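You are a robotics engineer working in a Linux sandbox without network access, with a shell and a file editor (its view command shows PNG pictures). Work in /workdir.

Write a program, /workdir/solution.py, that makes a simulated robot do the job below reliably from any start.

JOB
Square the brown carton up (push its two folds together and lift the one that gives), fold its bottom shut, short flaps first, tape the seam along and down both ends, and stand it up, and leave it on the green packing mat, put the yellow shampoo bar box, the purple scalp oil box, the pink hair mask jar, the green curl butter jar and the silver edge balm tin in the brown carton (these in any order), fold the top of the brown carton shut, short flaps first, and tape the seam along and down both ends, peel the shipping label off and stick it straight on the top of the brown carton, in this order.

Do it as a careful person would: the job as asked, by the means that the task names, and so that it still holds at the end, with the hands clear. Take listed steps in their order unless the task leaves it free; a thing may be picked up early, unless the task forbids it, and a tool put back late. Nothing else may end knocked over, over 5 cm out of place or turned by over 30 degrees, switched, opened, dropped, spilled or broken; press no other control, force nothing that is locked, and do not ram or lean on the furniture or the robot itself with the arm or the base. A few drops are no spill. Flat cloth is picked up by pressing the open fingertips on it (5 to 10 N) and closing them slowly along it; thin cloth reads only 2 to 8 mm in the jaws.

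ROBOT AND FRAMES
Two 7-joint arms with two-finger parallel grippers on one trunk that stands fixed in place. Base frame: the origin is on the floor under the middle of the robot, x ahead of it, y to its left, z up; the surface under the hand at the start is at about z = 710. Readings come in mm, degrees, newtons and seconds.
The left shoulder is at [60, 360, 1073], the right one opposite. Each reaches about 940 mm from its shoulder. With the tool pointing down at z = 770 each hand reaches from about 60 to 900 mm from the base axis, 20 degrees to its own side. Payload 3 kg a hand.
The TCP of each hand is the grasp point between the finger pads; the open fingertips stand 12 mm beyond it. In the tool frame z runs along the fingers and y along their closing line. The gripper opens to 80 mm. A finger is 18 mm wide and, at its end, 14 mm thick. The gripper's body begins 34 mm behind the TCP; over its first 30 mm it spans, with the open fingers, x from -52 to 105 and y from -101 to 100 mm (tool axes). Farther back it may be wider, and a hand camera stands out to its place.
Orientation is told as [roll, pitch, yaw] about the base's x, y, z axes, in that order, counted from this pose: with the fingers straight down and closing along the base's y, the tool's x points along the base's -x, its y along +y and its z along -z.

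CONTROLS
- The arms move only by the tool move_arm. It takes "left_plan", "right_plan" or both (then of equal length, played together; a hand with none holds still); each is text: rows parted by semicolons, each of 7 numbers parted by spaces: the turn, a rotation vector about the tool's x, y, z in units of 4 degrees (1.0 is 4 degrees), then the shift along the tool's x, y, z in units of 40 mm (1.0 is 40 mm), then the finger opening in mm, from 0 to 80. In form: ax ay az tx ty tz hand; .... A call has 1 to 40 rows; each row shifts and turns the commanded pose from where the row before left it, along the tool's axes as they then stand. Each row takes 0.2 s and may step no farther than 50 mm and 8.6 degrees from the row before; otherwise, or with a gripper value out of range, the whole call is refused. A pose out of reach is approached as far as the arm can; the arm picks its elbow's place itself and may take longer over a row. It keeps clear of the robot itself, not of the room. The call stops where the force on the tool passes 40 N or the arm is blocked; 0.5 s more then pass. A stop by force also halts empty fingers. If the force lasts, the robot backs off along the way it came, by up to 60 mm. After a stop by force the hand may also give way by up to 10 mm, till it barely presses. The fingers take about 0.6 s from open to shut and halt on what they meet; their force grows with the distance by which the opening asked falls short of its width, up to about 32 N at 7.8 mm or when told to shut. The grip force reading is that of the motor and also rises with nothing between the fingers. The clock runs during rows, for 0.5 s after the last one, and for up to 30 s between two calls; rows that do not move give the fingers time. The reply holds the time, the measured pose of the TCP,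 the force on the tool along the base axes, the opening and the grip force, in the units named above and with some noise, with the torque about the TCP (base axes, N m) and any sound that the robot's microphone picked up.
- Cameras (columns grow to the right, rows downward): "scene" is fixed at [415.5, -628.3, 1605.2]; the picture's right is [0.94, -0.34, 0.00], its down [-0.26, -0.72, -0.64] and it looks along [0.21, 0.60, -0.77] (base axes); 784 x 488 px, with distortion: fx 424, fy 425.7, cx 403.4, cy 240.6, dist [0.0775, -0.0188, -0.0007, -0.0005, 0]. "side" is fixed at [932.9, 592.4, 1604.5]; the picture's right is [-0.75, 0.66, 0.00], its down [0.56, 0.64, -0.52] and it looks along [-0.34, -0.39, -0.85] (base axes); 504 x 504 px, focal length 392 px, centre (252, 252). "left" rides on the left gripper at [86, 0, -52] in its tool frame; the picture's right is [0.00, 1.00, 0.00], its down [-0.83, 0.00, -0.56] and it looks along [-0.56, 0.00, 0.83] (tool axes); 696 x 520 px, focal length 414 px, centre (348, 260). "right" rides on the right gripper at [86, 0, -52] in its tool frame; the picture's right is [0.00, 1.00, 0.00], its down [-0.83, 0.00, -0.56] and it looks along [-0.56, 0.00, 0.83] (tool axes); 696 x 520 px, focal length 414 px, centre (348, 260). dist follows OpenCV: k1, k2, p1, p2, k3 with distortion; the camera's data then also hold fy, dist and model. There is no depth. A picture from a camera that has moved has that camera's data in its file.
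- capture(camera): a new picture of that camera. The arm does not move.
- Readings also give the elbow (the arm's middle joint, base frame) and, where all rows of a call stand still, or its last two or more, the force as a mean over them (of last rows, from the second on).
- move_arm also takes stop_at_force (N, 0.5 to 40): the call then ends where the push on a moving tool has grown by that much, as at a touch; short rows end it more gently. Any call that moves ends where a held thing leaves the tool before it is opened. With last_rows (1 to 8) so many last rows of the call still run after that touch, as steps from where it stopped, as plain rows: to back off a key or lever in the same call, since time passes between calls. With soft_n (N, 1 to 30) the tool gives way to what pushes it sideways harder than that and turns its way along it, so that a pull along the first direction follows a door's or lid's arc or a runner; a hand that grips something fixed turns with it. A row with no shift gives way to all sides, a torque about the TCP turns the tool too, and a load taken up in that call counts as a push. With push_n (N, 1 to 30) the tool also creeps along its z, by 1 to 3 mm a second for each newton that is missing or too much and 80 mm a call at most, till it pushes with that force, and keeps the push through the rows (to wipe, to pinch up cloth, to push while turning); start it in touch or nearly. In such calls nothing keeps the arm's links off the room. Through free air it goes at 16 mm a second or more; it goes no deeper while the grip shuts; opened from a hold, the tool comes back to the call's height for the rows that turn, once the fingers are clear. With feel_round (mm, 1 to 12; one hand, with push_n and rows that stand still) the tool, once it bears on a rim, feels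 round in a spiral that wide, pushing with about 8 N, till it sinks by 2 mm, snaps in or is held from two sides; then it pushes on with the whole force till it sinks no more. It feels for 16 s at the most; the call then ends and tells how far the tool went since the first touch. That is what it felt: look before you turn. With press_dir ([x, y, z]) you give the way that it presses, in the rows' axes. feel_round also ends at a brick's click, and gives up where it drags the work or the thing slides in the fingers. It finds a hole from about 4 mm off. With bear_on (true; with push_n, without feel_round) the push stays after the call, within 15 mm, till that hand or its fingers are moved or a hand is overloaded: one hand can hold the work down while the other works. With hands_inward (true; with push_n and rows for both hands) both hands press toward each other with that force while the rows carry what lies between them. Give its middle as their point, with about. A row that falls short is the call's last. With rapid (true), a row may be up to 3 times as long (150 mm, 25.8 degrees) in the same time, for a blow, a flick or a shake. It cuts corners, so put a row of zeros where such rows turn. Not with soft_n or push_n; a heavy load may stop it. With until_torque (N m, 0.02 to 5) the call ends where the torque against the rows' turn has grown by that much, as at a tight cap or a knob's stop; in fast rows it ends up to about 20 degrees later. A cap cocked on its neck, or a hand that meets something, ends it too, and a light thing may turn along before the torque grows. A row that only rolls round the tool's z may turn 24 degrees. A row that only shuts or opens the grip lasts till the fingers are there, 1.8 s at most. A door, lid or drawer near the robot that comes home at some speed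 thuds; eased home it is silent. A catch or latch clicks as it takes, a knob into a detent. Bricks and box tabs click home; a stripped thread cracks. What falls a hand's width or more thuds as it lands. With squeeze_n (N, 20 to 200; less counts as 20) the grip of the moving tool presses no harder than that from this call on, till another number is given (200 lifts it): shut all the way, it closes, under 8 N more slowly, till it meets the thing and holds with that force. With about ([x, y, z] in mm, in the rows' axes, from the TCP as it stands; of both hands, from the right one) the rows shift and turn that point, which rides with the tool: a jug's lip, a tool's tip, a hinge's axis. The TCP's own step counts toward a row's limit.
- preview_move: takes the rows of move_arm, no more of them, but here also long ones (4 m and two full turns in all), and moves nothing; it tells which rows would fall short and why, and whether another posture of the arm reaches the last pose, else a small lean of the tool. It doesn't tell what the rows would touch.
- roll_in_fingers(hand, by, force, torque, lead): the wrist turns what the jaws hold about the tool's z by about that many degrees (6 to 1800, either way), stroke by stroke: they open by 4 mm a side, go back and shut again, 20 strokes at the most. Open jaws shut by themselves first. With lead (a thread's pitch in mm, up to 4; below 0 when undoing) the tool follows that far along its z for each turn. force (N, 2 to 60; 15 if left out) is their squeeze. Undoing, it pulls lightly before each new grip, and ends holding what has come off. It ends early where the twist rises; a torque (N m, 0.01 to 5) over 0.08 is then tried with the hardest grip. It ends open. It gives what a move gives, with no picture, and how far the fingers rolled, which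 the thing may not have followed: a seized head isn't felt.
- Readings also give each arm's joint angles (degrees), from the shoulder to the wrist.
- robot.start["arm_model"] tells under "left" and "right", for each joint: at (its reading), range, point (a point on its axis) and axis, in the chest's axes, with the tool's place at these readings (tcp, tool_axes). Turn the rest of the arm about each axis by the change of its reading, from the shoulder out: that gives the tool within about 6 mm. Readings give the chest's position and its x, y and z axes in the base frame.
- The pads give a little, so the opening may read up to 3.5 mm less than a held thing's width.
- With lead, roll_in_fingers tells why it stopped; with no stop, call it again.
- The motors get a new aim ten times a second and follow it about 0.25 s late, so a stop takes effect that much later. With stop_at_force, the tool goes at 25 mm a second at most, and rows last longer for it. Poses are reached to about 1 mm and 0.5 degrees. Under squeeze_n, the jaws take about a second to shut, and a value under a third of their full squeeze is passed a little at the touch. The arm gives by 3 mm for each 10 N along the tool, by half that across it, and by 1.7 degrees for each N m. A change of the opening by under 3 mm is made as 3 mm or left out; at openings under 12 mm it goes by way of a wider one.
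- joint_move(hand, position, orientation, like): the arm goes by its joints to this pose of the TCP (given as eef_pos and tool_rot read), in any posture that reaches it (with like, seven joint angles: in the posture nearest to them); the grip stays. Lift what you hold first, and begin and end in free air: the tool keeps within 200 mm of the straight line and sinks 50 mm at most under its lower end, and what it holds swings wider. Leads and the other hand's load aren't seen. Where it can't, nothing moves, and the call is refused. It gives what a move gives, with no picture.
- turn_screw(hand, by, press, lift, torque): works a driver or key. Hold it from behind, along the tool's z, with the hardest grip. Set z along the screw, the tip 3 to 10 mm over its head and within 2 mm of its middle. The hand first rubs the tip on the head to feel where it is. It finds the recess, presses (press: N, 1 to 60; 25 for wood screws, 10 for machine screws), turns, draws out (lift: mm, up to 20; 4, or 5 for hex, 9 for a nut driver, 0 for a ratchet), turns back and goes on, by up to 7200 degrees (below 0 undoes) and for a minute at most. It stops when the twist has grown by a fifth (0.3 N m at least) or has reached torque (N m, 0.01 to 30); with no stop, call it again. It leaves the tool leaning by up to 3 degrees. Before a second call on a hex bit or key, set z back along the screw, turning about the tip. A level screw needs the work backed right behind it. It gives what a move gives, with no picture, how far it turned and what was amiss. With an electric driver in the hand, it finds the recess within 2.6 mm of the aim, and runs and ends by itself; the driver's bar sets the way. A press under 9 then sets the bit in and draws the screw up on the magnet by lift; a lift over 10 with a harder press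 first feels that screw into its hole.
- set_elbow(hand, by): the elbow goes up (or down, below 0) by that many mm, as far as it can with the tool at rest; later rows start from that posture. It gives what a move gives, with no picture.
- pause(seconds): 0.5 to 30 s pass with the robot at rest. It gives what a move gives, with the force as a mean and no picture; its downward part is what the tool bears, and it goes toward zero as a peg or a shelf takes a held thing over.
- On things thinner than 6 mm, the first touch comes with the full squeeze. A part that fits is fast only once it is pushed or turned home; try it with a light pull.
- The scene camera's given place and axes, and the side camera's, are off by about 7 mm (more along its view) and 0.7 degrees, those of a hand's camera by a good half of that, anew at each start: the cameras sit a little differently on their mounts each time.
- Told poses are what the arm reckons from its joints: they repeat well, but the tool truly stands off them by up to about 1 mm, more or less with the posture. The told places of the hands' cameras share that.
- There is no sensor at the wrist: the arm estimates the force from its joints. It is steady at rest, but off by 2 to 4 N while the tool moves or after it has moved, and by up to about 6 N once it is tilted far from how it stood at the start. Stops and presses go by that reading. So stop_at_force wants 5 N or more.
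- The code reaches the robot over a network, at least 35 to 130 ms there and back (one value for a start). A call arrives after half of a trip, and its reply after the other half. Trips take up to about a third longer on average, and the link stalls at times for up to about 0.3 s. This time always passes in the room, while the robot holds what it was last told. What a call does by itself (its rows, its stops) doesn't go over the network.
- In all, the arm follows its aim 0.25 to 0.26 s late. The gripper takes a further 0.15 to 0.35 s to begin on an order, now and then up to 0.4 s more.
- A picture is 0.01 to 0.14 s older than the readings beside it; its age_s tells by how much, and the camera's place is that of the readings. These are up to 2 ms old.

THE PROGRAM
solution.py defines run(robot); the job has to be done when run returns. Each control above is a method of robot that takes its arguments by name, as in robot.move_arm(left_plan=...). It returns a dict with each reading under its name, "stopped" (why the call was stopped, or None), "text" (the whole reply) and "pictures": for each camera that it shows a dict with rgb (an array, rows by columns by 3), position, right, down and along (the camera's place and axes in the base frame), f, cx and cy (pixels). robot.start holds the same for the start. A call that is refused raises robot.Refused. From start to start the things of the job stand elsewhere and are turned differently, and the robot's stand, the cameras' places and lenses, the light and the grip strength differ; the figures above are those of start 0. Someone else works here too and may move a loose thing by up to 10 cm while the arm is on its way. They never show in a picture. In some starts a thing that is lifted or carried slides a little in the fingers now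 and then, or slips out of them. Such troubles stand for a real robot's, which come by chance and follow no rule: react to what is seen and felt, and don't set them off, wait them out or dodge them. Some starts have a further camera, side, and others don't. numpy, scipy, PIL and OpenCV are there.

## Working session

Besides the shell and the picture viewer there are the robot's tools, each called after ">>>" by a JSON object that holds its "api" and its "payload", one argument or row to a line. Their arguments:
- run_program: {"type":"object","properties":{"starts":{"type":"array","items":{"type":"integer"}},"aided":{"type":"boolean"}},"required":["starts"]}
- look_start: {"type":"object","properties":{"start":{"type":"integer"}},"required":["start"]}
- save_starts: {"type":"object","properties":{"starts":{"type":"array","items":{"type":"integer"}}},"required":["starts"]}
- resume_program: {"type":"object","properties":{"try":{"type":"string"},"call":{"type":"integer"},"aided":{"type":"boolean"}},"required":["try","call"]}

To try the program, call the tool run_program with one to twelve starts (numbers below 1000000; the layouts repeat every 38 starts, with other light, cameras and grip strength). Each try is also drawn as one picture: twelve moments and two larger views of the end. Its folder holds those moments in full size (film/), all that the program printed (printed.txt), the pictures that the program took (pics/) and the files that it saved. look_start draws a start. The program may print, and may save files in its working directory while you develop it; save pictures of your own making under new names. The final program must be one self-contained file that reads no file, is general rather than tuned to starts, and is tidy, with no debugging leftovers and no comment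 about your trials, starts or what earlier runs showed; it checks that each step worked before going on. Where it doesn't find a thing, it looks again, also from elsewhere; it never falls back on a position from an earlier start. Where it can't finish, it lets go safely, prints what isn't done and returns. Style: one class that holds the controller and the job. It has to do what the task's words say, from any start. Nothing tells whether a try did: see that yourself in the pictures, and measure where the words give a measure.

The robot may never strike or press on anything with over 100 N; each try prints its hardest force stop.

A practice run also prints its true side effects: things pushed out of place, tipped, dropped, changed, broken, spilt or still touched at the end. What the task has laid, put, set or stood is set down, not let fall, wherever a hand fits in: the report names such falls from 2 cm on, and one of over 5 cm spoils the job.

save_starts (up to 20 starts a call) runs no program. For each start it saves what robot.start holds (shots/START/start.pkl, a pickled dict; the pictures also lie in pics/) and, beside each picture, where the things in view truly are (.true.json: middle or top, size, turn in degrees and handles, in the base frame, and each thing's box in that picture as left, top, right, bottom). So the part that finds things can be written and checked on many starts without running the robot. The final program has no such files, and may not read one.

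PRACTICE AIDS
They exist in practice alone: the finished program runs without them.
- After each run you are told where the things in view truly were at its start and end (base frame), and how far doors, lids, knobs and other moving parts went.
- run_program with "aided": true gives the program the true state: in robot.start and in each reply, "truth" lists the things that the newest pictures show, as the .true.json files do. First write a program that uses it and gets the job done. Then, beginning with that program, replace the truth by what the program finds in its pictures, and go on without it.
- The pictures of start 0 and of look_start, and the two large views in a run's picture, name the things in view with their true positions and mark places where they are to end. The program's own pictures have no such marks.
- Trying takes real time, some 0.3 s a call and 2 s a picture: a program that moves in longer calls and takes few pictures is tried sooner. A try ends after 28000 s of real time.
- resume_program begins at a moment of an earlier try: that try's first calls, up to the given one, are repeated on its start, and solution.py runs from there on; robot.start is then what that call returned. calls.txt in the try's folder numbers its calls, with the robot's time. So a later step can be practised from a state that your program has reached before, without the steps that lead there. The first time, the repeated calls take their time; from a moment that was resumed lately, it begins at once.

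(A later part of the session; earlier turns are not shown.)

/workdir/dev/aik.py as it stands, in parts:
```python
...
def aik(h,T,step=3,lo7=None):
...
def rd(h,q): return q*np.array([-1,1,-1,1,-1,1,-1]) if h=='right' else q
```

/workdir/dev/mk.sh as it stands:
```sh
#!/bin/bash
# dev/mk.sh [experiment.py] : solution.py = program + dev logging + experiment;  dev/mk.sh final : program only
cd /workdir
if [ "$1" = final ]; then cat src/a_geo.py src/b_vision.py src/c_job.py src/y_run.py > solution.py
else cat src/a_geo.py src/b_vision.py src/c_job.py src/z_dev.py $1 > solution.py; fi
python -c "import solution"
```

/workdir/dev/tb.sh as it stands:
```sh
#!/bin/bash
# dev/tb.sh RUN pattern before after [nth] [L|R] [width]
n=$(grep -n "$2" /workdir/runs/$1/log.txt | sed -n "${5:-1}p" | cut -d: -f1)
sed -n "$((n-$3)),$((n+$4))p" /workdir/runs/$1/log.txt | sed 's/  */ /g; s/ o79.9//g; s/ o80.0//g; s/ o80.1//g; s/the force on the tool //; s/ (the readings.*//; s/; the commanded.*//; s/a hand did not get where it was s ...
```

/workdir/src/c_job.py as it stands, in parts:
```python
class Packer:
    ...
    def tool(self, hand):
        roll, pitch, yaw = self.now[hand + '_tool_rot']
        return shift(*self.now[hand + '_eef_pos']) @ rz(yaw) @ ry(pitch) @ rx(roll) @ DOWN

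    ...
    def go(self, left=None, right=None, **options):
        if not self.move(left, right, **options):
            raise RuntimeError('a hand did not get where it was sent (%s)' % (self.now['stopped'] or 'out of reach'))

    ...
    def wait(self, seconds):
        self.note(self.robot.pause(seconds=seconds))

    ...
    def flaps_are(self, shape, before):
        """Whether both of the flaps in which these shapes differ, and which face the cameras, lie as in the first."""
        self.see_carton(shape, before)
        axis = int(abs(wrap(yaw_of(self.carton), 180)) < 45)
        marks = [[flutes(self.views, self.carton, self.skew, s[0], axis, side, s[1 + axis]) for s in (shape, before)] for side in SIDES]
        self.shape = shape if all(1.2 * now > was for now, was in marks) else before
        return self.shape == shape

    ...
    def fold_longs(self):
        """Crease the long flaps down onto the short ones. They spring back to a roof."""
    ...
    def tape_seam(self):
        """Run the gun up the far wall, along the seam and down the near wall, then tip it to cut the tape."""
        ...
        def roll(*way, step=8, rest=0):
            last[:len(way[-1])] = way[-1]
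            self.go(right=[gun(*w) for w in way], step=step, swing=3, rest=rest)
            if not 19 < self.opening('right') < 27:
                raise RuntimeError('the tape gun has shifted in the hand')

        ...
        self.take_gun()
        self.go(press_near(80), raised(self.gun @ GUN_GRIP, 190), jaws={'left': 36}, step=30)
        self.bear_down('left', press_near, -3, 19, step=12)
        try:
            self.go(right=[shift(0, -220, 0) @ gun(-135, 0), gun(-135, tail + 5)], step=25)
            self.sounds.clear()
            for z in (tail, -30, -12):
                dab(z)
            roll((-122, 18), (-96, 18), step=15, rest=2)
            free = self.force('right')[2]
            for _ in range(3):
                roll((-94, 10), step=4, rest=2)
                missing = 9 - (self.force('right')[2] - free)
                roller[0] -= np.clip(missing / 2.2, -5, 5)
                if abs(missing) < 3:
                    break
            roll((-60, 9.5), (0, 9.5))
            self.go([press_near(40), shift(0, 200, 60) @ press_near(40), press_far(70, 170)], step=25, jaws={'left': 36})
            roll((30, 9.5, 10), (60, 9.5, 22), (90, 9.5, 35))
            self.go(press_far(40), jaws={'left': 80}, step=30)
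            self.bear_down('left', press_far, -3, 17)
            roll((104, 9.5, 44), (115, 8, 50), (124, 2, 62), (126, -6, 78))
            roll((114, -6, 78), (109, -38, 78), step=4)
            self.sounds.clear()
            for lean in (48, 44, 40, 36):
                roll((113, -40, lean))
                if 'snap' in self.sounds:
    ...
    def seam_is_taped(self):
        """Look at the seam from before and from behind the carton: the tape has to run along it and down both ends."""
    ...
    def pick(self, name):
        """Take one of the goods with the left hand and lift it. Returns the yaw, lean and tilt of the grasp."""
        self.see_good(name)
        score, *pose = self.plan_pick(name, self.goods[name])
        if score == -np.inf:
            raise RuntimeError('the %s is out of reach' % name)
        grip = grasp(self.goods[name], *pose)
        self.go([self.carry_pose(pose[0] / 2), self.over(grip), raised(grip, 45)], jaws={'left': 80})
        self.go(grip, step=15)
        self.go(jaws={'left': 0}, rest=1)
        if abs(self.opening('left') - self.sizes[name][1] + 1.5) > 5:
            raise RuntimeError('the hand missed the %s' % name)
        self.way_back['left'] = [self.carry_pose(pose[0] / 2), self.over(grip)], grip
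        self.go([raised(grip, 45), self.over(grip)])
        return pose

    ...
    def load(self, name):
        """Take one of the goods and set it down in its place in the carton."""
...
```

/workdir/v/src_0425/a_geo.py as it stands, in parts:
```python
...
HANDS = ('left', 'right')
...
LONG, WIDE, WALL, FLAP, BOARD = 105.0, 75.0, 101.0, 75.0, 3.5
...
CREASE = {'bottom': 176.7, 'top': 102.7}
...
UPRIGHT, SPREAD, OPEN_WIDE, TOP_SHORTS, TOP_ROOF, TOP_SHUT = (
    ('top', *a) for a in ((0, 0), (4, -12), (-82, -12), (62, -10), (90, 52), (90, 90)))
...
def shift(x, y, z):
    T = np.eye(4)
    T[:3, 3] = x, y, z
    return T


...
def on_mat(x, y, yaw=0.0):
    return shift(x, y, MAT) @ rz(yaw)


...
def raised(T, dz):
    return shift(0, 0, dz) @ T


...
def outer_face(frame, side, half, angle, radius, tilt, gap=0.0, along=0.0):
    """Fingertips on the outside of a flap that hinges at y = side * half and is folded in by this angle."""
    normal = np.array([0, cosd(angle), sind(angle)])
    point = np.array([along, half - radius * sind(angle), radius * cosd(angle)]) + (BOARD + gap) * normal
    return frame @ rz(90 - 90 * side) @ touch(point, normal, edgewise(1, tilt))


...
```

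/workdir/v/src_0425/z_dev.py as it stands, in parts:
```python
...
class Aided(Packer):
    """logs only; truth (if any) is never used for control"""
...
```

```bash
cd /workdir && cat runs/075_start12/log.txt | cut -c1-400; echo; sed 's/  */ /g; s/ o79.9//g; s/ o80.0//g; s/ o80.1//g; s/the force on the tool //; s/ (the readings.*//' runs/074_start21/log.txt | sed 's/C\[[^]]*\] y[-0-9]* t90//; s/G\[.*t[0-9]*//' | cut -c1-200 | head -70
```

```text
 717 #351 fold_longs:1116    [584,32,984] F[0,0,0] M0.05 o80.0 | [576,-146,988] F[1,0,0] M0.1 o80.0 C[606,-151,764] y-180 t90 btf=-8 ftf=-8 ltf=74 lw=87 rtf=48 rw=87 stopped in row 13 (right hand): the force on the tool passed its limit at 40 N (the readings are from after the stop); the commanded pose is now the measured one
      q [28,12,5,120,-11,35,37] [144,-63,-95,94,-47,104,-117]

 265 #125 step_back:803 [571,136,1030] F[0,1,-1] M0.1 | [572,-333,1030] F[-1,-1,-2] M-0.02  bbf=51 fbf=50 lbf=90 lw=87 
LOOK 102 ('bottom', 90, 0) [599,-99] -2.8 skew 4 off [-2,-1] -2  bbf=51 fbf=50 lbf=90 lw=87
 268 #128 seek:897 [571,137,1030] F[0,0,0] M0.1 | [639,-352,985] F[-2,0,0] M-0.34  bbf=51 fbf=50 lbf=90 
 270 #130 seek:907 [570,137,1030] F[0,0,1] M0.1 | [620,-281,986] F[-1,0,1] M-0.13  bbf=51 fbf=50 lbf=90 rw=87 
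SEEK 104 tape gun 2 [669,-351,740] 0 tilt 1 () err [0.8,-0.2]
 273 #132 grab:1143 [570,136,1030] F[0,0,0] M0.18 | [610,-348,805] F[-1,0,0] M-0.16 o50.0  bbf=51 fbf=50 rw=87 
 275 #133 grab:1144 [570,137,1030] F[0,0,-1] M0.04 | [630,-369,740] F[-1,-1,1] M-0.18 o50.0  bbf=51 lbf=90 
 277 #134 grab:1145 [570,137,1030] F[0,0,-1] M0.07 | [630,-368,743] F[1,0,6] M-0.05 o25.2  bbf=51 lbf=90 
 278 #135 grab:1152 [571,137,1030] F[0,0,-1] M0.06 | [629,-369,780] F[0,-1,-5] M0.05 o21.8  bbf=51 fbf=50 lbf=90  
 281 #136 tape_seam:1203 [513,-95,984] F[1,2,0] M0.09 o36.4 | [629,-368,930] F[0,-1,-4] M0.11 o21.8  bbf=51 fbf=50 lbf=90 lw=87  
 284 #137 bear_down:719 [513,-96,906] F[2,1,10] M0.14 o35.8 | [630,-368,930] F[-1,-1,-4] M0.22 o21.8  bbf=90 fbf=90 lbf=90 lw=87  
 285 #138 bear_down:725 [513,-96,905] F[2,1,14] M0.17 o35.8 | [630,-368,930] F[-1,-1,-4] M0.21 o21.8  bbf=90 fbf=90 lbf=90 lw=87  
 286 #139 bear_down:725 [513,-96,905] F[1,1,16] M0.17 o35.8 | [630,-368,930] F[-1,-1,-4] M0.22 o21.8  bbf=90 fbf=90 lbf=90 lw=87  
 291 #140 tape_seam:1206 [513,-97,905] F[1,0,16] M0.16 o35.9 | [770,-107,1028] F[-3,-2,-5] M-0.08 o21.8  bbf=90 fbf=90 lbf=90 lw=87  
 292 #141 dab:1190 [513,-97,905] F[2,1,16] M0.16 o35.9 | [759,-106,1024] F[-2,-2,-5] M0.01 o21.8  bbf=90 fbf=90 lbf=90 lw=87  
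 293 #142 dab:1191 [512,-97,905] F[0,1,16] M0.28 o35.9 | [743,-106,1024] F[4,-2,-5] M-0.75 o22.3  bbf=90 fbf=90 lbf=90 lw=87  heard: rip
 294 #143 dab:1192 [513,-97,905] F[1,0,16] M0.22 o35.9 | [759,-106,1024] F[-3,0,-7] M0.06 o21.8  bbf=90 fbf=90 lbf=90 lw=87  
 294 #144 dab:1190 [513,-97,905] F[1,0,16] M0.22 o35.9 | [759,-107,1038] F[-3,-1,-4] M-0.04 o21.8  bbf=90 fbf=90 lbf=90 lw=87  
 295 #145 dab:1191 [512,-97,905] F[-1,1,15] M0.12 o35.9 | [743,-106,1039] F[3,-2,-5] M-0.76 o22.4  bbf=90 fbf=90 lbf=90 lw=87  heard: rip
 296 #146 dab:1192 [513,-97,905] F[0,0,16] M0.11 o35.9 | [759,-106,1038] F[-2,-1,-6] M0.05 o21.8  bbf=90 fbf=90 lbf=90 lw=87  
 297 #147 dab:1190 [513,-96,905] F[1,1,15] M0.08 o35.9 | [760,-106,1056] F[-2,-1,-8] M0.0 o21.8  bbf=90 fbf=90 lbf=90 lw=87  
 297 #148 dab:1191 [512,-97,905] F[-2,1,15] M0.13 o35.9 | [744,-106,1057] F[4,0,-4] M-0.85 o22.2  bbf=90 fbf=90 lbf=90 lw=87  heard: rip
 298 #149 dab:1192 [513,-97,905] F[0,0,15] M0.0 o35.9 | [759,-106,1056] F[-2,-1,-6] M-0.03 o21.8  bbf=90 fbf=90 lbf=90 lw=87  
 300 #150 tape_seam:1210 [513,-97,905] F[0,1,14] M0.0 o36.0 | [731,-105,1087] F[-2,-1,-6] M0.05 o21.8  bbf=90 fbf=90 lbf=90 lw=87  
 302 #151 tape_seam:1213 [513,-97,905] F[1,0,14] M0.0 o36.0 | [729,-105,1084] F[0,-2,8] M0.18 o21.8  bbf=90 fbf=90 lbf=90 lw=87  heard: rip
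 105  bbf=90 fbf=90 lbf=90 lw=87 rbf=90 
 303 #153 tape_seam:1213 [513,-97,905] F[1,0,14] M0.0 o36.0 | [729,-105,1084] F[-1,-2,4] M0.17 o21.8  bbf=90 fbf=90 lbf=90 lw=87 rbf=90  
 106  bbf=90 fbf=90 lbf=90 lw=87 rbf=90 
 305 #155 tape_seam:1218 [513,-96,905] F[2,0,14] M-0.01 o36.0 | [695,-103,1084] F[0,-2,4] M0.12 o21.8  bbf=90 fbf=90 lbf=90 lw=87 rbf=90  heard: rip
 107  bbf=90 fbf=90 lbf=90 lw=87 
 306 #157 tape_seam:1218 [513,-96,905] F[1,1,14] M-0.01 o36.0 | [665,-101,1084] F[0,-1,5] M0.17 o21.8  bbf=90 fbf=90 lbf=90 lw=87  heard: rip
 108  bbf=90 fbf=90 lbf=90 lw=87 
 308 #159 tape_seam:1218 [513,-96,905] F[0,1,15] M0.0 o36.0 | [634,-100,1084] F[-1,-1,6] M0.2 o21.8  bbf=90 fbf=90 lbf=90 lw=87  heard: rip
 109  bbf=90 fbf=90 lbf=90 lw=87 
 313 #161 tape_seam:1219 [642,86,975] F[2,0,-1] M0.25 o36.4 | [635,-100,1084] F[1,1,7] M0.41 o21.8  bbf=90 fbf=90 lbf=90 rbf=90 rw=87  
 314 #162 tape_seam:1220 [642,86,975] F[2,0,-2] M0.22 o36.4 | [605,-98,1087] F[1,-1,7] M0.0 o21.8  bbf=90 fbf=90 lbf=90 rbf=90 rw=87  heard: rip
 110  bbf=90 fbf=90 lbf=90 rbf=90 rw=87 
 316 #164 tape_seam:1220 [642,86,975] F[2,-1,-2] M0.29 o36.4 | [574,-97,1088] F[0,0,4] M-0.15 o21.8  bbf=90 fbf=90 lbf=90 rbf=90 rw=87  heard: rip
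 111  bbf=90 btf=2 fbf=90 lbf=90 rbf=90 rw=87 
 317 #166 tape_seam:1220 [642,86,974] F[2,0,-2] M0.3 o36.4 | [539,-95,1086] F[-1,-2,4] M-0.41 o21.8  bbf=90 fbf=90 lbf=90 lw=87 rbf=90 rw=87  heard: rip
 112  bbf=90 fbf=90 lbf=90 lw=87 rbf=90 rw=87 
 319 #168 tape_seam:1220 [642,86,974] F[2,0,-2] M0.21 o36.4 | [504,-93,1083] F[-1,-1,2] M-0.26 o21.8  bbf=90 fbf=90 lbf=90 lw=87 rbf=90 rw=87  heard: rip
 113  bbf=90 fbf=90 lbf=90 rbf=90 rw=87 
 321 #170 tape_seam:1220 [642,86,974] F[2,0,-2] M0.35 o36.4 | [469,-92,1077] F[0,0,2] M-0.35 o21.8  bbf=90 fbf=90 lbf=90 lw=87 rbf=90  
 114  bbf=90 fbf=90 lbf=90 lw=87 rbf=90 rw=87 
 322 #172 tape_seam:1220 [642,86,974] F[2,-1,-2] M0.19 o36.4 | [434,-90,1070] F[-2,-2,0] M-0.4 o21.8  bbf=90 fbf=90 lbf=90 lw=87 rbf=90 rw=87  heard: rip
 115  bbf=90 fbf=90 lbf=90 lw=87 rbf=90 rw=87 
 324 #174 tape_seam:1221 [635,-83,944] F[2,4,-2] M0.15 | [434,-92,1069] F[-2,-4,1] M-0.36 o22.0  bbf=90 fbf=90 lbf=90 lw=87 rbf=90 rw=87  
 326 #175 bear_down:719 [635,-84,906] F[-2,2,5] M0.12 | [433,-90,1070] F[-1,-2,1] M-0.34 o22.0  bbf=90 fbf=90 lbf=90 lw=87 rbf=90 rw=87  
 327 #176 bear_down:725 [635,-84,905] F[-2,1,10] M0.19 | [433,-90,1070] F[0,-2,0] M-0.35 o22.0  bbf=90 fbf=90 lbf=90 lw=87 rbf=90 rw=87  
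 328 #177 bear_down:725 [635,-84,905] F[-2,2,12] M0.23 | [433,-90,1070] F[0,-2,0] M-0.34 o22.0  bbf=90 fbf=90 lbf=90 lw=87 rbf=90 rw=87  
 334 #178 tape_seam:1223 [635,-85,905] F[-2,0,12] M0.23 | [301,-83,956] F[-1,-2,-5] M0.37 o21.8  bbf=90 fbf=90 lbf=90 lw=87 rbf=90 rw=87  heard: rip
 337 #179 tape_seam:1224 [637,-84,906] F[3,0,11] M0.26 | [313,-84,922] F[-11,-1,-5] M0.72 o22.1  bbf=90 fbf=90 lbf=90 lw=87 rbf=90 rw=87  heard: rip, rip
 340 #180 tape_seam:1227 [637,-84,906] F[2,2,12] M0.22 o79.8 | [374,-87,998] F[-2,-1,-7] M0.12 o22.8  bbf=90 fbf=90 lbf=90 lw=87 rbf=90 rw=87  
 341 #181 tape_seam:1227 [637,-84,906] F[2,1,11] M0.23 o79.8 | [384,-87,1005] F[-2,-2,-6] M0.08 o22.8  bbf=90 fbf=90 lbf=90 lw=87 rbf=90 rw=87  
 342 #182 tape_seam:1227 [637,-84,906] F[2,0,11] M0.23 o79.8 | [395,-87,1011] F[-2,-1,-4] M0.2 o22.7  bbf=90 fbf=90 lbf=90 lw=87 rbf=90 rw=87  
 343 #183 tape_seam:1227 [637,-84,906] F[1,1,12] M0.2 o79.8 | [407,-88,1017] F[-3,0,-6] M0.26 o22.7  bbf=90 fbf=90 lbf=90 lw=87 rbf=90 rw=87  heard: snap
 345 #184 tape_seam:1233 [637,-84,906] F[2,1,11] M0.26 o79.8 | [375,-86,1037] F[-1,-2,-5] M0.1 o22.7  bbf=90 fbf=90 lbf=90 lw=87 rbf=90 rw=87  
 349 #185 tape_seam:1235 [634,116,1019] F[2,-1,-1] M0.19 | [469,-280,1103] F[-1,-1,-4] M0.22 o22.0  bbf=90 btf=2 fbf=90 lbf=90 rbf=90 rw=87  
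 354 #186 put_down:760 [634,116,1019] F[2,0,-1] M0.15 | [628,-368,761] F[0,-2,-4] M0.03 o21.8  bbf=90 fbf=90 rbf=90  
 355 #187 put_down:761 [634,116,1019] F[2,0,-1] M0.22 | [628,-367,750] F[-2,-1,-5] M-0.06 o21.8  bbf=90 fbf=90 rbf=90 
 356 #188 put_down:762 [634,116,1019] F[2,0,-1] M0.25 | [628,-367,750] F[-2,0,0] M-0.14 o51.8  bbf=90 fbf=90 rbf=90 
 358 #189 put_down:763 [634,116,1019] F[2,0,0] M0.27 | [601,-368,900] F[0,-1,0] M-0.19 o51.8  bbf=90 fbf=90 lbf=90 rbf=90 
 359 #190 step_back:802 [634,115,1019] F[2,0,0] M0.31 | [602,-368,990] F[-2,0,0] M-0.16 o51.8  bbf=90 fbf=90 lbf=90 rbf=90 rw=87 
 362 #191 step_back:803 [569,136,1031] F[-1,-1,0] M-0.01 | [570,-334,1030] F[0,0,-1] M0.08  bbf=90 fbf=90 lbf=90 lw=87 rbf=90 
LOOK 117 ('bottom', 90, 90) [601,-105] -1.5 skew 4 off [2,-6] 1  bbf=90 fbf=90 lbf=90 lw=87 rbf=90
 366 #194 seam_is_taped:1247 [569,136,1031] F[0,-2,0] M0.07 | [702,-107,988] F[0,0,-1] M-0.02  bbf=90 fbf=90 lbf=90 lw=87 rbf=90 rw=87 
 369 #196 step_back:803 [571,129,1031] F[0,0,-1] M0.06 | [572,-340,1030] F[-1,0,-1] M-0.06  bbf=90 fbf=90 lbf=90 lw=87 rbf=90 
 372 #197 seam_is_taped:1247 [571,129,1031] F[0,-1,0] M0.2 | [458,-101,1024] F[-1,0,0] M-0.21  bbf=90 fbf=90 lbf=90 lw=87 rbf=90 rw=87 
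 374 #198 seam_is_taped:1247 [571,129,1031] F[1,-1,0] M0.15 | [457,-102,1024] F[0,-1,1] M-0.05  bbf=90 fbf=90 lbf=90 lw=87 rbf=90 rw=87 
```

```bash
cd /workdir && NOC=1 dev/tb.sh 073_start27 "TROUBLE.*shifted" 26 0 1 "" 200; grep -h "40 N" runs/073_*/log.txt | grep -v TROUBLE | sed 's/  */ /g' | cut -c1-130
```

```text
LOOK 20 ('bottom', 90, 52) [636,76] -4.9 skew 2 off [0,0] -1 rbf=90
 152 #78 seek:897 [606,312,1030] F[1,2,1] M0.25 | [668,-144,984] F[-2,0,2] M-0.09 
 154 #80 seek:907 [606,312,1030] F[0,3,-1] M0.13 | [647,-75,984] F[0,-2,-1] M0.04 
SEEK 22 tape gun 2 [698,-147,739] -2 tilt 0 () err [0.1,1.4]
 157 #82 grab:1143 [606,312,1030] F[2,2,0] M0.23 | [638,-142,804] F[-1,0,0] M-0.06 o49.9 
 158 #83 grab:1144 [606,312,1030] F[1,2,3] M0.05 | [658,-160,739] F[-1,0,1] M-0.01 o49.9 
 160 #84 grab:1145 [606,312,1030] F[-1,3,2] M-0.03 | [658,-159,742] F[1,2,8] M0.17 o24.2 
 161 #85 grab:1152 [606,312,1029] F[0,2,2] M-0.02 | [657,-161,777] F[0,1,-3] M0.3 o21.8 
 164 #86 tape_seam:1203 [550,84,983] F[0,4,2] M0.17 o35.9 | [658,-160,928] F[-1,1,-3] M0.32 o21.8 
 166 #87 bear_down:719 [550,83,909] F[1,5,22] M0.1 o33.9 | [657,-161,928] F[-1,2,-3] M0.29 o21.8 
 172 #88 tape_seam:1206 [550,83,909] F[2,4,22] M0.11 o33.9 | [804,63,1027] F[-3,-1,-2] M-0.05 o21.8 
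 173 #89 dab:1190 [550,83,909] F[2,6,22] M0.14 o33.9 | [794,64,1024] F[-2,-3,-1] M-0.01 o21.8 
 173 #90 dab:1191 [550,83,909] F[2,5,22] M0.17 o33.9 | [778,64,1023] F[2,-3,-2] M-0.94 o22.2 heard: rip
 174 #91 dab:1192 [550,83,909] F[2,5,22] M0.04 o33.9 | [794,65,1023] F[-2,-2,-2] M-0.03 o21.8 
 175 #92 dab:1190 [550,83,909] F[1,5,22] M0.02 o33.9 | [794,64,1037] F[-2,-2,-4] M-0.07 o21.8 
 176 #93 dab:1191 [550,83,909] F[-2,5,23] M-0.03 o33.9 | [778,65,1039] F[4,0,-3] M-1.01 o22.2 heard: rip
 177 #94 dab:1192 [550,83,909] F[0,5,23] M-0.09 o33.9 | [793,65,1038] F[-5,-2,-3] M-0.08 o21.8 
 177 #95 dab:1190 [550,83,909] F[0,6,22] M-0.08 o33.9 | [794,64,1055] F[-2,-2,-3] M0.01 o21.8 
 178 #96 dab:1191 [550,83,909] F[-2,6,21] M-0.19 o33.9 | [779,65,1057] F[2,-1,-3] M-1.03 o22.2 heard: rip
 179 #97 dab:1192 [550,83,909] F[-1,4,23] M-0.01 o33.9 | [793,65,1056] F[-3,-1,-2] M-0.04 o21.8 
 181 #98 tape_seam:1210 [550,83,909] F[-3,5,23] M0.0 o33.9 | [767,66,1087] F[5,-1,-2] M-1.15 o22.6 
 182 #99 tape_seam:1213 [550,83,909] F[0,5,22] M0.07 o33.9 | [766,65,1082] F[3,-2,1] M-1.22 o23.0 
 183 #100 tape_seam:1213 [550,83,909] F[0,5,22] M0.04 o33.9 | [766,65,1081] F[2,-3,4] M-1.16 o23.0 
 186 #101 tape_seam:1218 [547,82,909] F[-9,5,23] M0.21 o33.9 | [674,72,1076] F[12,-4,0] M-1.72 o35.1 
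MOVED pink hair mask jar [468,83,731] [359,78,731] 0
 190 #102 tape_seam:1235 [550,284,1023] F[2,1,2] M0.2 o35.9 | [700,-115,1094] F[-1,0,-4] M-0.07 o21.8 heard: snap
TROUBLE the tape gun has shifted in the hand [('tape_seam', 1218), ('roll', 1184)]
 823 #431 bear_down:719 [516,42,831] F[-1,-2,0] M-0.06 o35.7 | [518,-208,930] F[1,0,-6] M0.6 o22.0 C[604,-36,764] y-179 t90 bbf=90
 32 #21 align_flat:972 [642,-80,734] F[2,0,1] M0.44 o29.8 | [506,-202,738] F[0,0,4] M0.06 o30.2 C[571,-159,714] y-180 t0 lw=2 stop
 34 #22 align_flat:972 [646,-65,733] F[2,1,2] M0.22 o29.8 | [515,-194,738] F[1,-3,3] M-0.17 o30.2 C[572,-154,714] y180 t0 btf=2 lw
 666 #336 pick:1380 [756,228,774] F[3,0,0] M0.35 o80.0 | [578,-339,1032] F[-2,0,-2] M-0.2 o80.0 C[531,-105,764] y88 t90 ftf=-13 lt
 464 #235 pick:1380 [743,344,775] F[-1,1,1] M0.0 o79.8 | [571,-182,1029] F[0,-1,-1] M0.13 o80.2 C[522,50,764] y87 t90 ftf=-12 ltf=
```

```bash
cd /workdir && python - <<'E'
p='src/c_job.py'; s=open(p).read()
def rep(a,b):
    global s
    assert s.count(a)==1,(a,s.count(a)); s=s.replace(a,b)
rep("roll((-122, 18), (-96, 18), step=15, rest=2)","roll((-122, 28), (-96, 28), step=15, rest=2)")
rep("roll((-60, 9.5), (0, 9.5))","roll((-70, 8, 8), (0, 8, 8), step=6)")
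rep("roll((30, 9.5, 10), (60, 9.5, 22), (90, 9.5, 35))","roll((92, 8, 10), (96, 9.5, 35), step=6)")
rep("        self.go(grip, step=15)\n        self.go(jaws={'left': 0}, rest=1)","        self.go(grip, step=15, stop_at_force=10)\n        self.go(jaws={'left': 0}, rest=1)")
open(p,'w').write(s)
E
cat > dev/res.py <<'E'

def restore(b, pkl):
    d = pickle.load(open(pkl, 'rb')); vars(b).update(d['state']); b.calls = d['call']; b.mat_views = [None] * 16; b.count = 100
    b.wait(0.5); b.aim = {h: b.tool(h) for h in HANDS}
    return b
E
cat > dev/x1.py <<'E'
def run(robot):
    b = restore(Aided(robot), '/workdir/runs/073_start12/074_see-carton_right.pkl'); b.fold_longs(); print(b.flaps_are(TOP_ROOF, TOP_SHORTS)); b.tape_seam(); print(b.seam_is_taped())
E
cat dev/res.py dev/x1.py > dev/_x.py; dev/mk.sh dev/_x.py
```

```text
(no output)
```

>>> {"api": "resume_program", "payload": {
  "try": "073_start12",
  "call": 350,
  "aided": true
}}

```text
start 12: the program crashed; ended at 719 s after 2 calls; force stops 1, the hardest at 40 N; side effects: none; picture: runs/076_start12/film.png
truly, at the start (base frame, mm): green packing mat top [610.0, 5.0, 712.0], turned -90.0 degrees; yellow shampoo bar box middle [598.0, 275.0, 725.0], turned 0.0 degrees; brown carton inside top [533.0, 48.0, 790.0], turned -149.0 degrees; purple scalp oil box middle [824.0, 301.0, 727.0], turned -111.0 degrees; pink hair mask jar middle [724.0, 407.0, 731.0], turned 0.0 degrees; green curl butter jar middle [489.0, 456.0, 731.0], turned 120.0 degrees; silver edge balm tin middle [341.0, 174.0, 724.0], turned -152.0 degrees; shipping label middle [594.0, -446.0, 785.0], turned -98.0 degrees; brown carton back top flap middle [473.0, -143.0, 723.0], turned to 0.0 degrees (shut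 90.0, open 0.0); brown carton back wall middle [427.0, -67.0, 723.0], turned to 178.0 degrees (shut 90.0, open 0.0); brown carton right top flap middle [445.0, -155.0, 716.0], turned to -0.0 degrees (shut 90.0, open 0.0); brown carton front top flap middle [601.0, -66.0, 714.0], turned to 0.0 degrees (shut 90.0, open 0.0); brown carton right wall middle [401.0, -83.0, 716.0], turned to 2.0 degrees (shut 90.0, open 0.0); brown carton left top flap middle [625.0, -47.0, 720.0], turned to 0.0 degrees (shut 90.0, open 0.0); brown carton left wall middle [581.0, 26.0, 720.0], turned to 2.0 degrees (shut 90.0, open 0.0); brown carton back bottom flap middle [381.0, 9.0, 723.0], turned to 0.0 degrees (shut 90.0, open 0.0)
truly, at the end (base frame, mm): brown carton middle [606.0, -151.0, 764.0], turned -180.0 degrees; green packing mat top [610.0, 5.0, 712.0], turned -90.0 degrees; yellow shampoo bar box middle [536.0, -65.0, 734.0], turned 90.0 degrees; green curl butter jar middle [543.0, -66.0, 770.0], turned 25.0 degrees; shipping label middle [594.0, -446.0, 785.0], turned -98.0 degrees; brown carton back top flap middle [599.0, 8.0, 853.0], turned to -8.2 degrees (shut 90.0, open 0.0); brown carton front top flap middle [606.0, -156.0, 853.0], turned to -8.1 degrees (shut 90.0, open 0.0); brown carton right top flap middle [524.0, -74.0, 836.0], turned to 48.5 degrees (shut 90.0, open 0.0); brown carton left top flap middle [673.0, -75.0, 822.0], turned to 74.3 degrees (shut 90.0, open 0.0); brown carton back wall middle [599.0, 3.0, 764.0], turned to 92.6 degrees (shut 90.0, open 0.0); brown carton right wall middle [496.0, -75.0, 764.0], turned to 87.4 degrees (shut 90.0, open 0.0); brown carton left wall middle [709.0, -73.0, 764.0], turned to 87.4 degrees (shut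 90.0, open 0.0); brown carton front bottom flap middle [606.0, -113.0, 714.0], turned to 90.0 degrees (shut 90.0, open 0.0); brown carton back bottom flap middle [599.0, -36.0, 714.0], turned to 90.0 degrees (shut 90.0, open 0.0); brown carton right bottom flap middle [534.0, -73.0, 717.0], turned to 89.7 degrees (shut 90.0, open 0.0); red tape gun middle [570.0, -303.0, 739.0], turned 2.0 degrees
truly, parts that move: brown carton back top flap turns from 90 (shut) to 0 (open) degrees: 0 at the start, -8.2 to 0 on the way, -8.2 at the end; brown carton back wall turns from 90 (shut) to 0 (open) degrees: 178 at the start, 92.6 to 178 on the way, 92.6 at the end; brown carton right top flap turns from 90 (shut) to 0 (open) degrees: -0 at the start, -0 to 48.5 on the way, 48.5 at the end; brown carton front top flap turns from 90 (shut) to 0 (open) degrees: 0 at the start, -8.1 to 0 on the way, -8.1 at the end; brown carton right wall turns from 90 (shut) to 0 (open) degrees: 2 at the start, 2 to 87.4 on the way, 87.4 at the end; brown carton left top flap turns from 90 (shut) to 0 (open) degrees: 0 at the start, 0 to 74.3 on the way, 74.3 at the end; brown carton left wall turns from 90 (shut) to 0 (open) degrees: 2 at the start, 2 to 87.4 on the way, 87.4 at the end; brown carton back bottom flap turns from 90 (shut) to 0 (open) degrees: 0 at the start, 0 to 90 on the way, 90 at the end
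Traceback (most recent call last):
  File "solution.py", line 1647, in run
    b = restore(Aided(robot), '/workdir/runs/073_start12/074_see-carton_right.pkl'); b.fold_longs(); print(b.flaps_are(TOP_ROOF, TOP_SHORTS)); b.tape_seam(); print(b.seam_is_taped())
                                                                                     ~~~~~~~~~~~~^^
  File "solution.py", line 1116, in fold_longs
    self.go(hold(110), raised(push(-1, -15, 15), 70), jaws=dict.fromkeys(HANDS, 80))
    ~~~~~~~^^^^^^^^^^^^^^^^^^^^^^^^^^^^^^^^^^^^^^^^^^^^^^^^^^^^^^^^^^^^^^^^^^^^^^^^^
  File "solution.py", line 706, in go
    raise RuntimeError('a hand did not get where it was sent (%s)' % (self.now['stopped'] or 'out of reach'))
RuntimeError: a hand did not get where it was sent (stopped in row 13 (left hand): the force on the tool passed its limit at 40 N (the readings are from after the stop) (hand on the other arm); the commanded pose is now the measured one)
```

```bash
cd /workdir; cut -c1-330 runs/076_start12/log.txt; grep -h -A1 "fold_longs:1120.*out of reach" runs/073_start21/log.txt | grep " q "; python - <<'E'
import sys; sys.path.insert(0,'/workdir/dev')
exec(open('/workdir/src/a_geo.py').read())
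import aik
fr=on_mat(602,-73,1.7)@shift(0,0,CREASE['top'])
for tilt in (25,30,35):
  for a,g,up in ((-15,15,70),(-15,15,0),(98,0,0)):
    T=raised(outer_face(fr,-1,WIDE,a,62-a/8,tilt,g,-35),up); Q,m=aik.aik('right',T,4); k=(np.abs(Q[:,0])<100)&(np.abs(Q[:,2])<110); Q,m=Q[k],m[k]
    print(tilt,a,up,T[:3,3].round(),[aik.rd('right',q).round().astype(int).tolist() for q in Q[np.argsort(np.abs(Q[:,2]))[:1]]],'best',round(m.max()),aik.rd('right',Q[m.argmax()]).round())
E
```

```text
 713 #351 restore:1644       [570,161,1029] F[1,-2,0] M0.05 o80.0 | [570,-308,1030] F[1,0,1] M0.06 o80.0 C[606,-151,764] y-180 t90 bbf=90 btf=-8 ftf=-8 ltf=74 lw=87 rtf=48 rw=87 
 718 #352 fold_longs:1116    [581,37,985] F[1,2,0] M0.02 o80.0 | [574,-142,990] F[0,2,0] M-0.15 o80.0 C[606,-151,764] y-180 t90 bbf=90 btf=-8 ftf=-8 ltf=74 lw=87 rtf=48 rw=87 stopped in row 13 (left hand): the force on the tool passed its limit at 40 N (the readings are from after the stop) (hand on the other arm); the commanded
      q [27,11,6,122,-10,33,33] [144,-63,-95,94,-47,104,-116]
      q [29,40,9,102,6,31,-57] [19,32,0,112,43,36,-109]
      q [30,39,8,104,8,29,-56] [19,33,1,111,42,37,-110]
      q [30,39,8,105,8,28,-55] [19,33,1,111,41,37,-110]
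25 -15 70 [ 641. -195.  949.] [[12, 17, -2, 116, 35, 48, -105]] best 61 [  69.   37.  -67.  113.   66.   69. -121.]
25 -15 0 [ 641. -195.  879.] [[7, 24, 5, 117, 37, 40, -109]] best 60 [  60.   39.  -55.  114.   69.   61. -125.]
25 98 0 [638. -94. 826.] [[18, 34, 4, 111, 41, 33, -105]] best 64 [  27.   34.   -6.  110.   48.   36. -109.]
30 -15 70 [ 641. -195.  948.] [[4, 18, 6, 117, 39, 48, -109]] best 60 [  58.   28.  -54.  114.   62.   64. -121.]
30 -15 0 [ 641. -195.  878.] [[12, 25, -2, 116, 47, 44, -117]] best 60 [  44.   31.  -36.  114.   63.   55. -125.]
30 98 0 [638. -95. 826.] [[18, 34, 3, 111, 50, 36, -113]] best 64 [  29.   35.  -10.  110.   58.   40. -117.]
35 -15 70 [ 641. -196.  946.] [[18, 19, -10, 116, 50, 54, -117]] best 60 [  58.   30.  -56.  114.   68.   68. -125.]
35 -15 0 [ 641. -196.  876.] [[6, 26, 4, 116, 50, 46, -121]] best 60 [  42.   31.  -36.  114.   68.   59. -129.]
35 98 0 [638. -97. 826.] [[21, 34, -2, 110, 60, 40, -121]] best 64 [  21.   34.   -2.  110.   60.   40. -121.]
```

View /workdir/runs/076_start12/film.png

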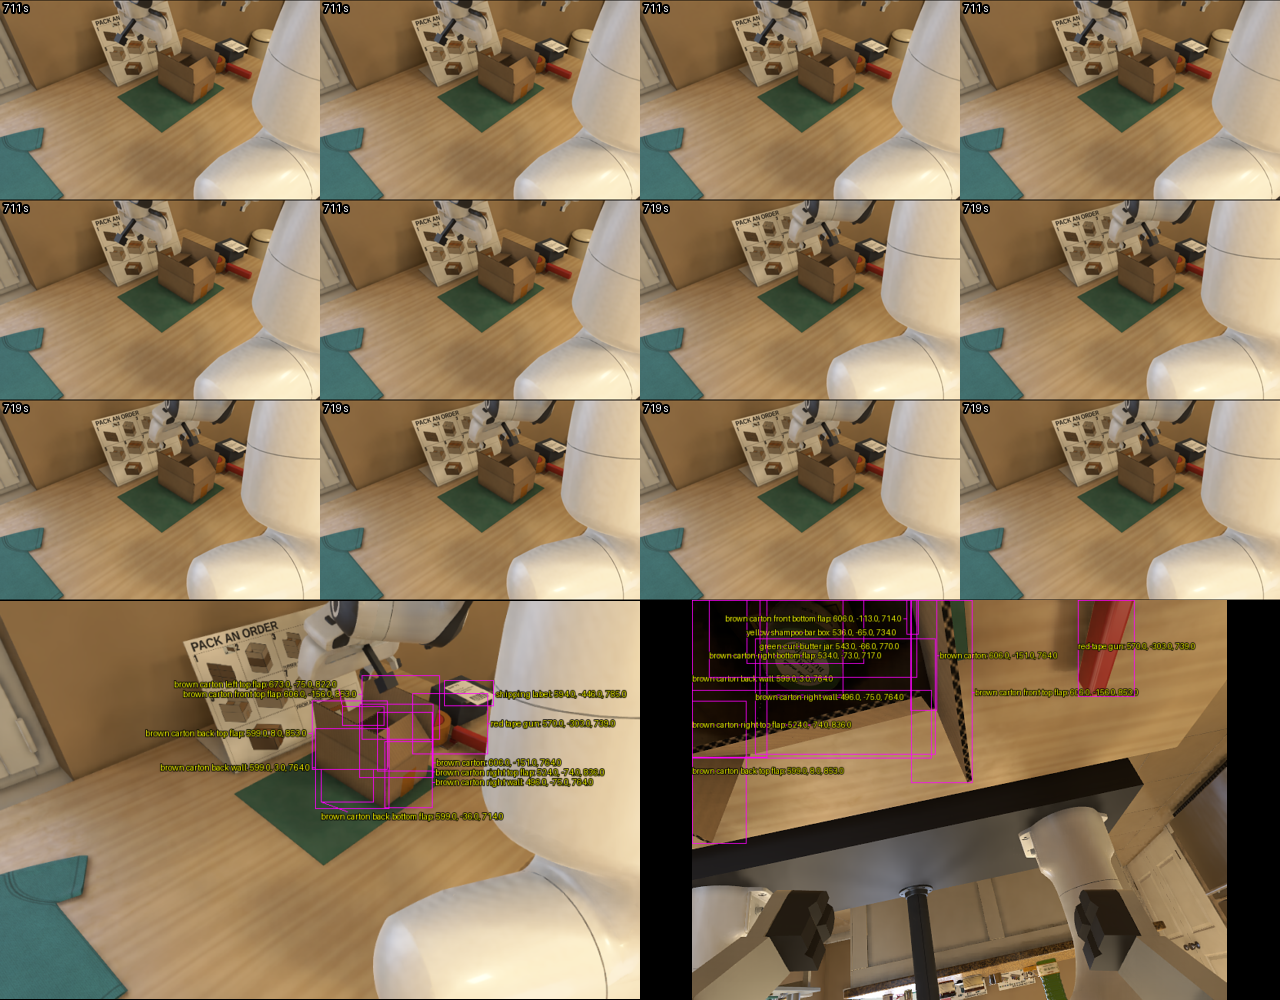

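```bash
cd /workdir && sed -i "s/074_see-carton_right.pkl'); b.fold_longs/074_see-carton_right.pkl'); b.see_carton(); b.fold_longs/" dev/x1.py && cat dev/res.py dev/x1.py > dev/_x.py; dev/mk.sh dev/_x.py
```

```text
(no output)
```

>>> {"api": "resume_program", "payload": {
  "try": "073_start12",
  "call": 350,
  "aided": true
}}

```text
start 12: the program ran to its end; ended at 852 s after 68 calls; force stops 0; side effects: none; picture: runs/077_start12/film.png
truly, at the start (base frame, mm): green packing mat top [610.0, 5.0, 712.0], turned -90.0 degrees; yellow shampoo bar box middle [598.0, 275.0, 725.0], turned 0.0 degrees; brown carton inside top [533.0, 48.0, 790.0], turned -149.0 degrees; purple scalp oil box middle [824.0, 301.0, 727.0], turned -111.0 degrees; pink hair mask jar middle [724.0, 407.0, 731.0], turned 0.0 degrees; green curl butter jar middle [489.0, 456.0, 731.0], turned 120.0 degrees; silver edge balm tin middle [341.0, 174.0, 724.0], turned -152.0 degrees; shipping label middle [594.0, -446.0, 785.0], turned -98.0 degrees; brown carton back top flap middle [473.0, -143.0, 723.0], turned to 0.0 degrees (shut 90.0, open 0.0); brown carton back wall middle [427.0, -67.0, 723.0], turned to 178.0 degrees (shut 90.0, open 0.0); brown carton right top flap middle [445.0, -155.0, 716.0], turned to -0.0 degrees (shut 90.0, open 0.0); brown carton front top flap middle [601.0, -66.0, 714.0], turned to 0.0 degrees (shut 90.0, open 0.0); brown carton right wall middle [401.0, -83.0, 716.0], turned to 2.0 degrees (shut 90.0, open 0.0); brown carton left top flap middle [625.0, -47.0, 720.0], turned to 0.0 degrees (shut 90.0, open 0.0); brown carton left wall middle [581.0, 26.0, 720.0], turned to 2.0 degrees (shut 90.0, open 0.0); brown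 carton back bottom flap middle [381.0, 9.0, 723.0], turned to 0.0 degrees (shut 90.0, open 0.0)
truly, at the end (base frame, mm): brown carton middle [597.0, -141.0, 764.0], turned -176.0 degrees; green packing mat top [610.0, 5.0, 712.0], turned -90.0 degrees; shipping label middle [594.0, -446.0, 785.0], turned -98.0 degrees; brown carton front top flap middle [594.0, -102.0, 815.0], turned to 90.3 degrees (shut 90.0, open 0.0); red tape gun middle [571.0, -305.0, 739.0], turned 3.0 degrees; brown carton back top flap middle [583.0, -26.0, 815.0], turned to 90.3 degrees (shut 90.0, open 0.0); brown carton back wall middle [580.0, 12.0, 764.0], turned to 92.6 degrees (shut 90.0, open 0.0); brown carton right top flap middle [520.0, -67.0, 811.0], turned to 90.0 degrees (shut 90.0, open 0.0); label feeder middle [620.0, -450.0, 747.0], turned -98.0 degrees; brown carton left top flap middle [657.0, -61.0, 811.0], turned to 90.0 degrees (shut 90.0, open 0.0); brown carton right wall middle [482.0, -71.0, 764.0], turned to 87.4 degrees (shut 90.0, open 0.0); brown carton left wall middle [695.0, -57.0, 764.0], turned to 87.4 degrees (shut 90.0, open 0.0)
truly, parts that move: brown carton back top flap turns from 90 (shut) to 0 (open) degrees: 0 at the start, -8.3 to 90.3 on the way, 90.3 at the end; brown carton back wall turns from 90 (shut) to 0 (open) degrees: 178 at the start, 92.6 to 178 on the way, 92.6 at the end; brown carton right top flap turns from 90 (shut) to 0 (open) degrees: -0 at the start, -0 to 97.6 on the way, 90 at the end; brown carton front top flap turns from 90 (shut) to 0 (open) degrees: 0 at the start, -8.1 to 90.6 on the way, 90.3 at the end; brown carton right wall turns from 90 (shut) to 0 (open) degrees: 2 at the start, 2 to 87.4 on the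 way, 87.4 at the end; brown carton left top flap turns from 90 (shut) to 0 (open) degrees: 0 at the start, 0 to 101.7 on the way, 90 at the end; brown carton left wall turns from 90 (shut) to 0 (open) degrees: 2 at the start, 2 to 87.4 on the way, 87.4 at the end; brown carton back bottom flap turns from 90 (shut) to 0 (open) degrees: 0 at the start, 0 to 90 on the way, 90 at the end
True
True
```

```bash
cd /workdir; sed 's/  */ /g; s/ o79.9//g; s/ o80.0//g; s/ o80.1//g; s/the force on the tool //; s/ (the readings.*//' runs/077_start12/log.txt | sed 's/ y[-0-9]* t90//; s/G\[.*t[0-9]*//; s/ [lr]w=87//g; s/ [bfrl]bf=90//g' | grep -v "dab\|grab\|seek\|put_down" | cut -c1-190 | head -50
```

```text
 713 #351 restore:1644 [570,161,1029] F[1,-2,0] M0.05 | [570,-308,1030] F[1,0,1] M0.06 C[606,-151,764] btf=-8 ftf=-8 ltf=74 rtf=48 
 714 #352 step_back:803 [570,161,1030] F[0,-1,0] M0.12 | [570,-309,1030] F[1,0,1] M-0.1 C[606,-151,764] btf=-8 ftf=-8 ltf=74 rtf=48 
LOOK 102 ('top', 62, -10) [602,-73] 1.5 skew -2 off [2,1] 2 C[606,-151,764] btf=-8 ftf=-8 ltf=74 rtf=48
 717 #355 fold_longs:1116 [593,-38,938] F[-1,0,1] M-0.05 | [640,-196,946] F[-1,1,0] M-0.13 C[606,-151,764] btf=-8 ftf=-8 ltf=74 rtf=48 
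 719 #356 fold_longs:1117 [594,-38,877] F[0,0,1] M-0.01 | [640,-195,877] F[0,0,2] M-0.38 C[606,-151,764] btf=-8 ftf=-8 ltf=74 rtf=48 
 720 #357 fold_longs:1118 [594,-38,818] F[2,1,4] M0.05 o79.8 | [640,-195,877] F[0,0,2] M-0.35 C[595,-148,764] btf=-8 ftf=-8 ltf=102 rtf=98 
 724 #358 fold_longs:1119 [593,-36,818] F[0,4,6] M-0.04 o79.8 | [638,-94,831] F[1,3,9] M-0.12 o79.8 C[595,-138,764] btf=-5 ftf=91 ltf=101 rtf=97 
 726 #359 fold_longs:1120 [562,50,877] F[-3,1,2] M-0.22 | [638,-95,832] F[0,3,10] M-0.1 o79.8 C[595,-138,764] btf=-8 ftf=90 ltf=90 rtf=90 
 730 #360 fold_longs:1121 [567,-51,831] F[0,-1,10] M0.04 o79.6 | [638,-98,832] F[0,-2,8] M0.03 o79.8 C[596,-142,764] btf=90 ftf=90 ltf=90 rtf=90 
 735 #361 fold_longs:1122 [567,-51,831] F[0,-1,9] M-0.01 o79.6 | [638,-98,832] F[0,-1,9] M0.02 o79.8 C[596,-142,764] btf=90 ftf=90 ltf=90 rtf=90 
 737 #362 fold_longs:1123 [564,-18,925] F[-2,2,0] M-0.36 | [638,-128,925] F[0,0,0] M0.02 C[596,-141,764] btf=51 ftf=53 ltf=89 rtf=89 
 738 #363 step_back:802 [565,-18,990] F[-2,2,0] M-0.13 | [639,-128,990] F[0,1,1] M0.0 C[596,-141,764] btf=51 ftf=53 ltf=89 rtf=89 
 740 #364 step_back:803 [572,163,1030] F[-1,0,1] M-0.09 | [572,-308,1030] F[1,2,0] M0.2 C[596,-141,764] btf=51 ftf=53 ltf=89 rtf=89 
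LOOK 104 ('top', 90, 52) [586,-64] 6.5 skew -2 off [-16,9] 5 C[596,-141,764] btf=51 ftf=53 ltf=89 rtf=89
SEEK 106 tape gun 2 [572,-303,739] 2 tilt 0 () err [2.0,0.3]
 757 #375 tape_seam:1203 [500,-74,910] F[1,0,0] M0.12 o35.6 | [534,-321,930] F[-1,0,-4] M0.17 o21.9 C[596,-141,764] btf=51 ftf=53 ltf=89 rtf=89  
 760 #376 bear_down:719 [500,-74,831] F[0,-1,8] M0.05 o35.0 | [534,-321,929] F[-1,0,-3] M0.17 o21.9 C[595,-141,764] btf=90 ftf=90 ltf=90 rtf=90  
 761 #377 bear_down:725 [500,-74,831] F[-2,1,14] M0.09 o35.0 | [534,-321,929] F[-1,0,-3] M0.19 o21.9 C[595,-141,764] btf=90 ftf=90 ltf=90 rtf=90  
 762 #378 bear_down:725 [500,-74,831] F[-2,2,17] M0.1 o35.0 | [534,-321,929] F[-1,0,-3] M0.16 o21.9 C[595,-141,764] btf=90 ftf=90 ltf=90 rtf=90  
 768 #379 tape_seam:1206 [500,-74,831] F[-2,1,16] M0.09 o35.0 | [755,-44,958] F[0,0,-3] M-0.15 o21.9 C[595,-141,764] btf=90 ftf=90 ltf=90 rtf=90  
 778 #389 tape_seam:1210 [500,-75,831] F[-2,1,17] M0.12 o35.2 | [716,-50,1026] F[1,1,-3] M-0.01 o21.9 C[595,-141,764] btf=90 ftf=90 ltf=90 rtf=90  
 780 #390 tape_seam:1213 [500,-75,831] F[-2,1,17] M0.11 o35.2 | [714,-49,1009] F[0,0,3] M0.09 o21.9 C[595,-141,764] btf=90 ftf=90 ltf=90 rtf=90  heard: rip
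 785 #391 tape_seam:1218 [500,-75,831] F[-1,1,15] M0.1 o35.2 | [596,-62,1012] F[3,1,10] M-0.09 o21.9 C[595,-141,764] btf=90 ftf=90 ltf=90 rtf=90  heard: rip, rip, rip
 790 #392 tape_seam:1219 [599,126,900] F[-2,1,1] M-0.09 o35.6 | [596,-62,1012] F[1,1,11] M-0.1 o21.9 C[595,-141,764] btf=90 ftf=90 ltf=90 rtf=90  heard: rip
 797 #393 tape_seam:1220 [598,126,900] F[-2,1,1] M-0.09 o35.6 | [417,-83,994] F[2,0,4] M-0.43 o22.1 C[595,-141,764] btf=90 ftf=90 ltf=90 rtf=90  heard: rip, rip, rip
 799 #394 tape_seam:1221 [618,-42,870] F[-1,3,0] M-0.08 | [418,-84,994] F[0,-1,5] M-0.36 o22.1 C[595,-141,764] btf=90 ftf=90 ltf=90 rtf=90  
 801 #395 bear_down:719 [618,-43,831] F[-2,2,7] M0.07 | [417,-83,994] F[1,0,4] M-0.36 o21.9 C[595,-141,764] btf=90 ftf=90 ltf=90 rtf=90  
 802 #396 bear_down:725 [618,-43,831] F[-4,2,13] M0.13 | [417,-83,994] F[1,0,4] M-0.37 o21.9 C[595,-141,764] btf=90 ftf=90 ltf=90 rtf=90  
 807 #397 tape_seam:1223 [618,-44,831] F[-5,2,14] M0.13 | [293,-96,882] F[0,0,-1] M0.28 o21.9 C[595,-141,764] btf=90 ftf=90 ltf=90 rtf=90  
 811 #398 tape_seam:1224 [621,-44,831] F[3,1,11] M0.25 o79.8 | [306,-95,849] F[-10,0,0] M0.79 o22.5 C[597,-141,764] btf=90 ftf=90 ltf=90 rtf=90  heard: rip, rip
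 814 #399 tape_seam:1227 [621,-44,831] F[2,1,11] M0.26 o79.8 | [364,-88,922] F[-1,0,-3] M0.03 o23.0 C[597,-141,764] btf=90 ftf=90 ltf=90 rtf=90  heard: snap, rip
 816 #400 tape_seam:1233 [621,-44,831] F[3,1,11] M0.25 o79.8 | [332,-92,942] F[1,1,-3] M0.17 o23.0 C[597,-141,764] btf=90 ftf=90 ltf=90 rtf=90  
 819 #401 tape_seam:1235 [618,157,948] F[-2,0,0] M-0.2 | [458,-272,1027] F[-2,1,-1] M-0.04 o22.5 C[597,-141,764] btf=90 ftf=90 ltf=90 rtf=90  heard: snap
 829 #406 step_back:802 [617,156,990] F[-2,0,0] M-0.02 | [502,-323,990] F[0,0,0] M-0.01 o52.0 C[597,-141,764] btf=90 ftf=90 ltf=90 rtf=90 
 833 #407 step_back:803 [555,171,1031] F[-1,0,0] M0.02 | [555,-300,1030] F[0,0,1] M-0.12 o79.8 C[597,-141,764] btf=90 ftf=90 ltf=90 rtf=90 
 836 #408 step_back:803 [556,171,1030] F[0,0,0] M-0.06 | [555,-300,1030] F[0,0,1] M-0.04 o79.8 C[597,-141,764] btf=90 ftf=90 ltf=90 rtf=90 
LOOK 108 ('top', 90, 90) [587,-60] 4.0 skew -4 off [2,4] -2 C[597,-141,764] btf=90 ftf=90 ltf=90 rtf=90
 840 #411 seam_is_taped:1247 [556,171,1030] F[1,1,1] M-0.03 | [686,-54,916] F[0,-1,1] M0.01 o79.8 C[597,-141,764] btf=90 ftf=90 ltf=90 rtf=90 
 842 #413 step_back:802 [556,171,1030] F[0,0,1] M0.09 | [686,-54,991] F[0,0,0] M-0.05 o79.8 C[597,-141,764] btf=90 ftf=90 ltf=90 rtf=90 
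 845 #414 step_back:803 [557,174,1030] F[-1,-1,1] M-0.14 | [556,-297,1030] F[0,0,-1] M-0.09 o79.8 C[597,-141,764] btf=90 ftf=90 ltf=90 rtf=90 
 848 #415 seam_is_taped:1247 [557,175,1030] F[-1,-1,1] M-0.06 | [442,-72,950] F[0,0,0] M-0.29 o79.8 C[597,-141,764] btf=90 ftf=90 ltf=90 rtf=90 
 849 #417 step_back:802 [557,175,1030] F[-1,0,1] M-0.17 | [442,-72,990] F[0,0,1] M-0.13 o79.8 C[597,-141,764] btf=90 ftf=90 ltf=90 rtf=90 
 852 #418 step_back:803 [557,175,1031] F[0,0,1] M-0.17 | [556,-297,1030] F[0,1,2] M-0.04 o79.8 C[597,-141,764] btf=90 ftf=90 ltf=90 rtf=90 
```

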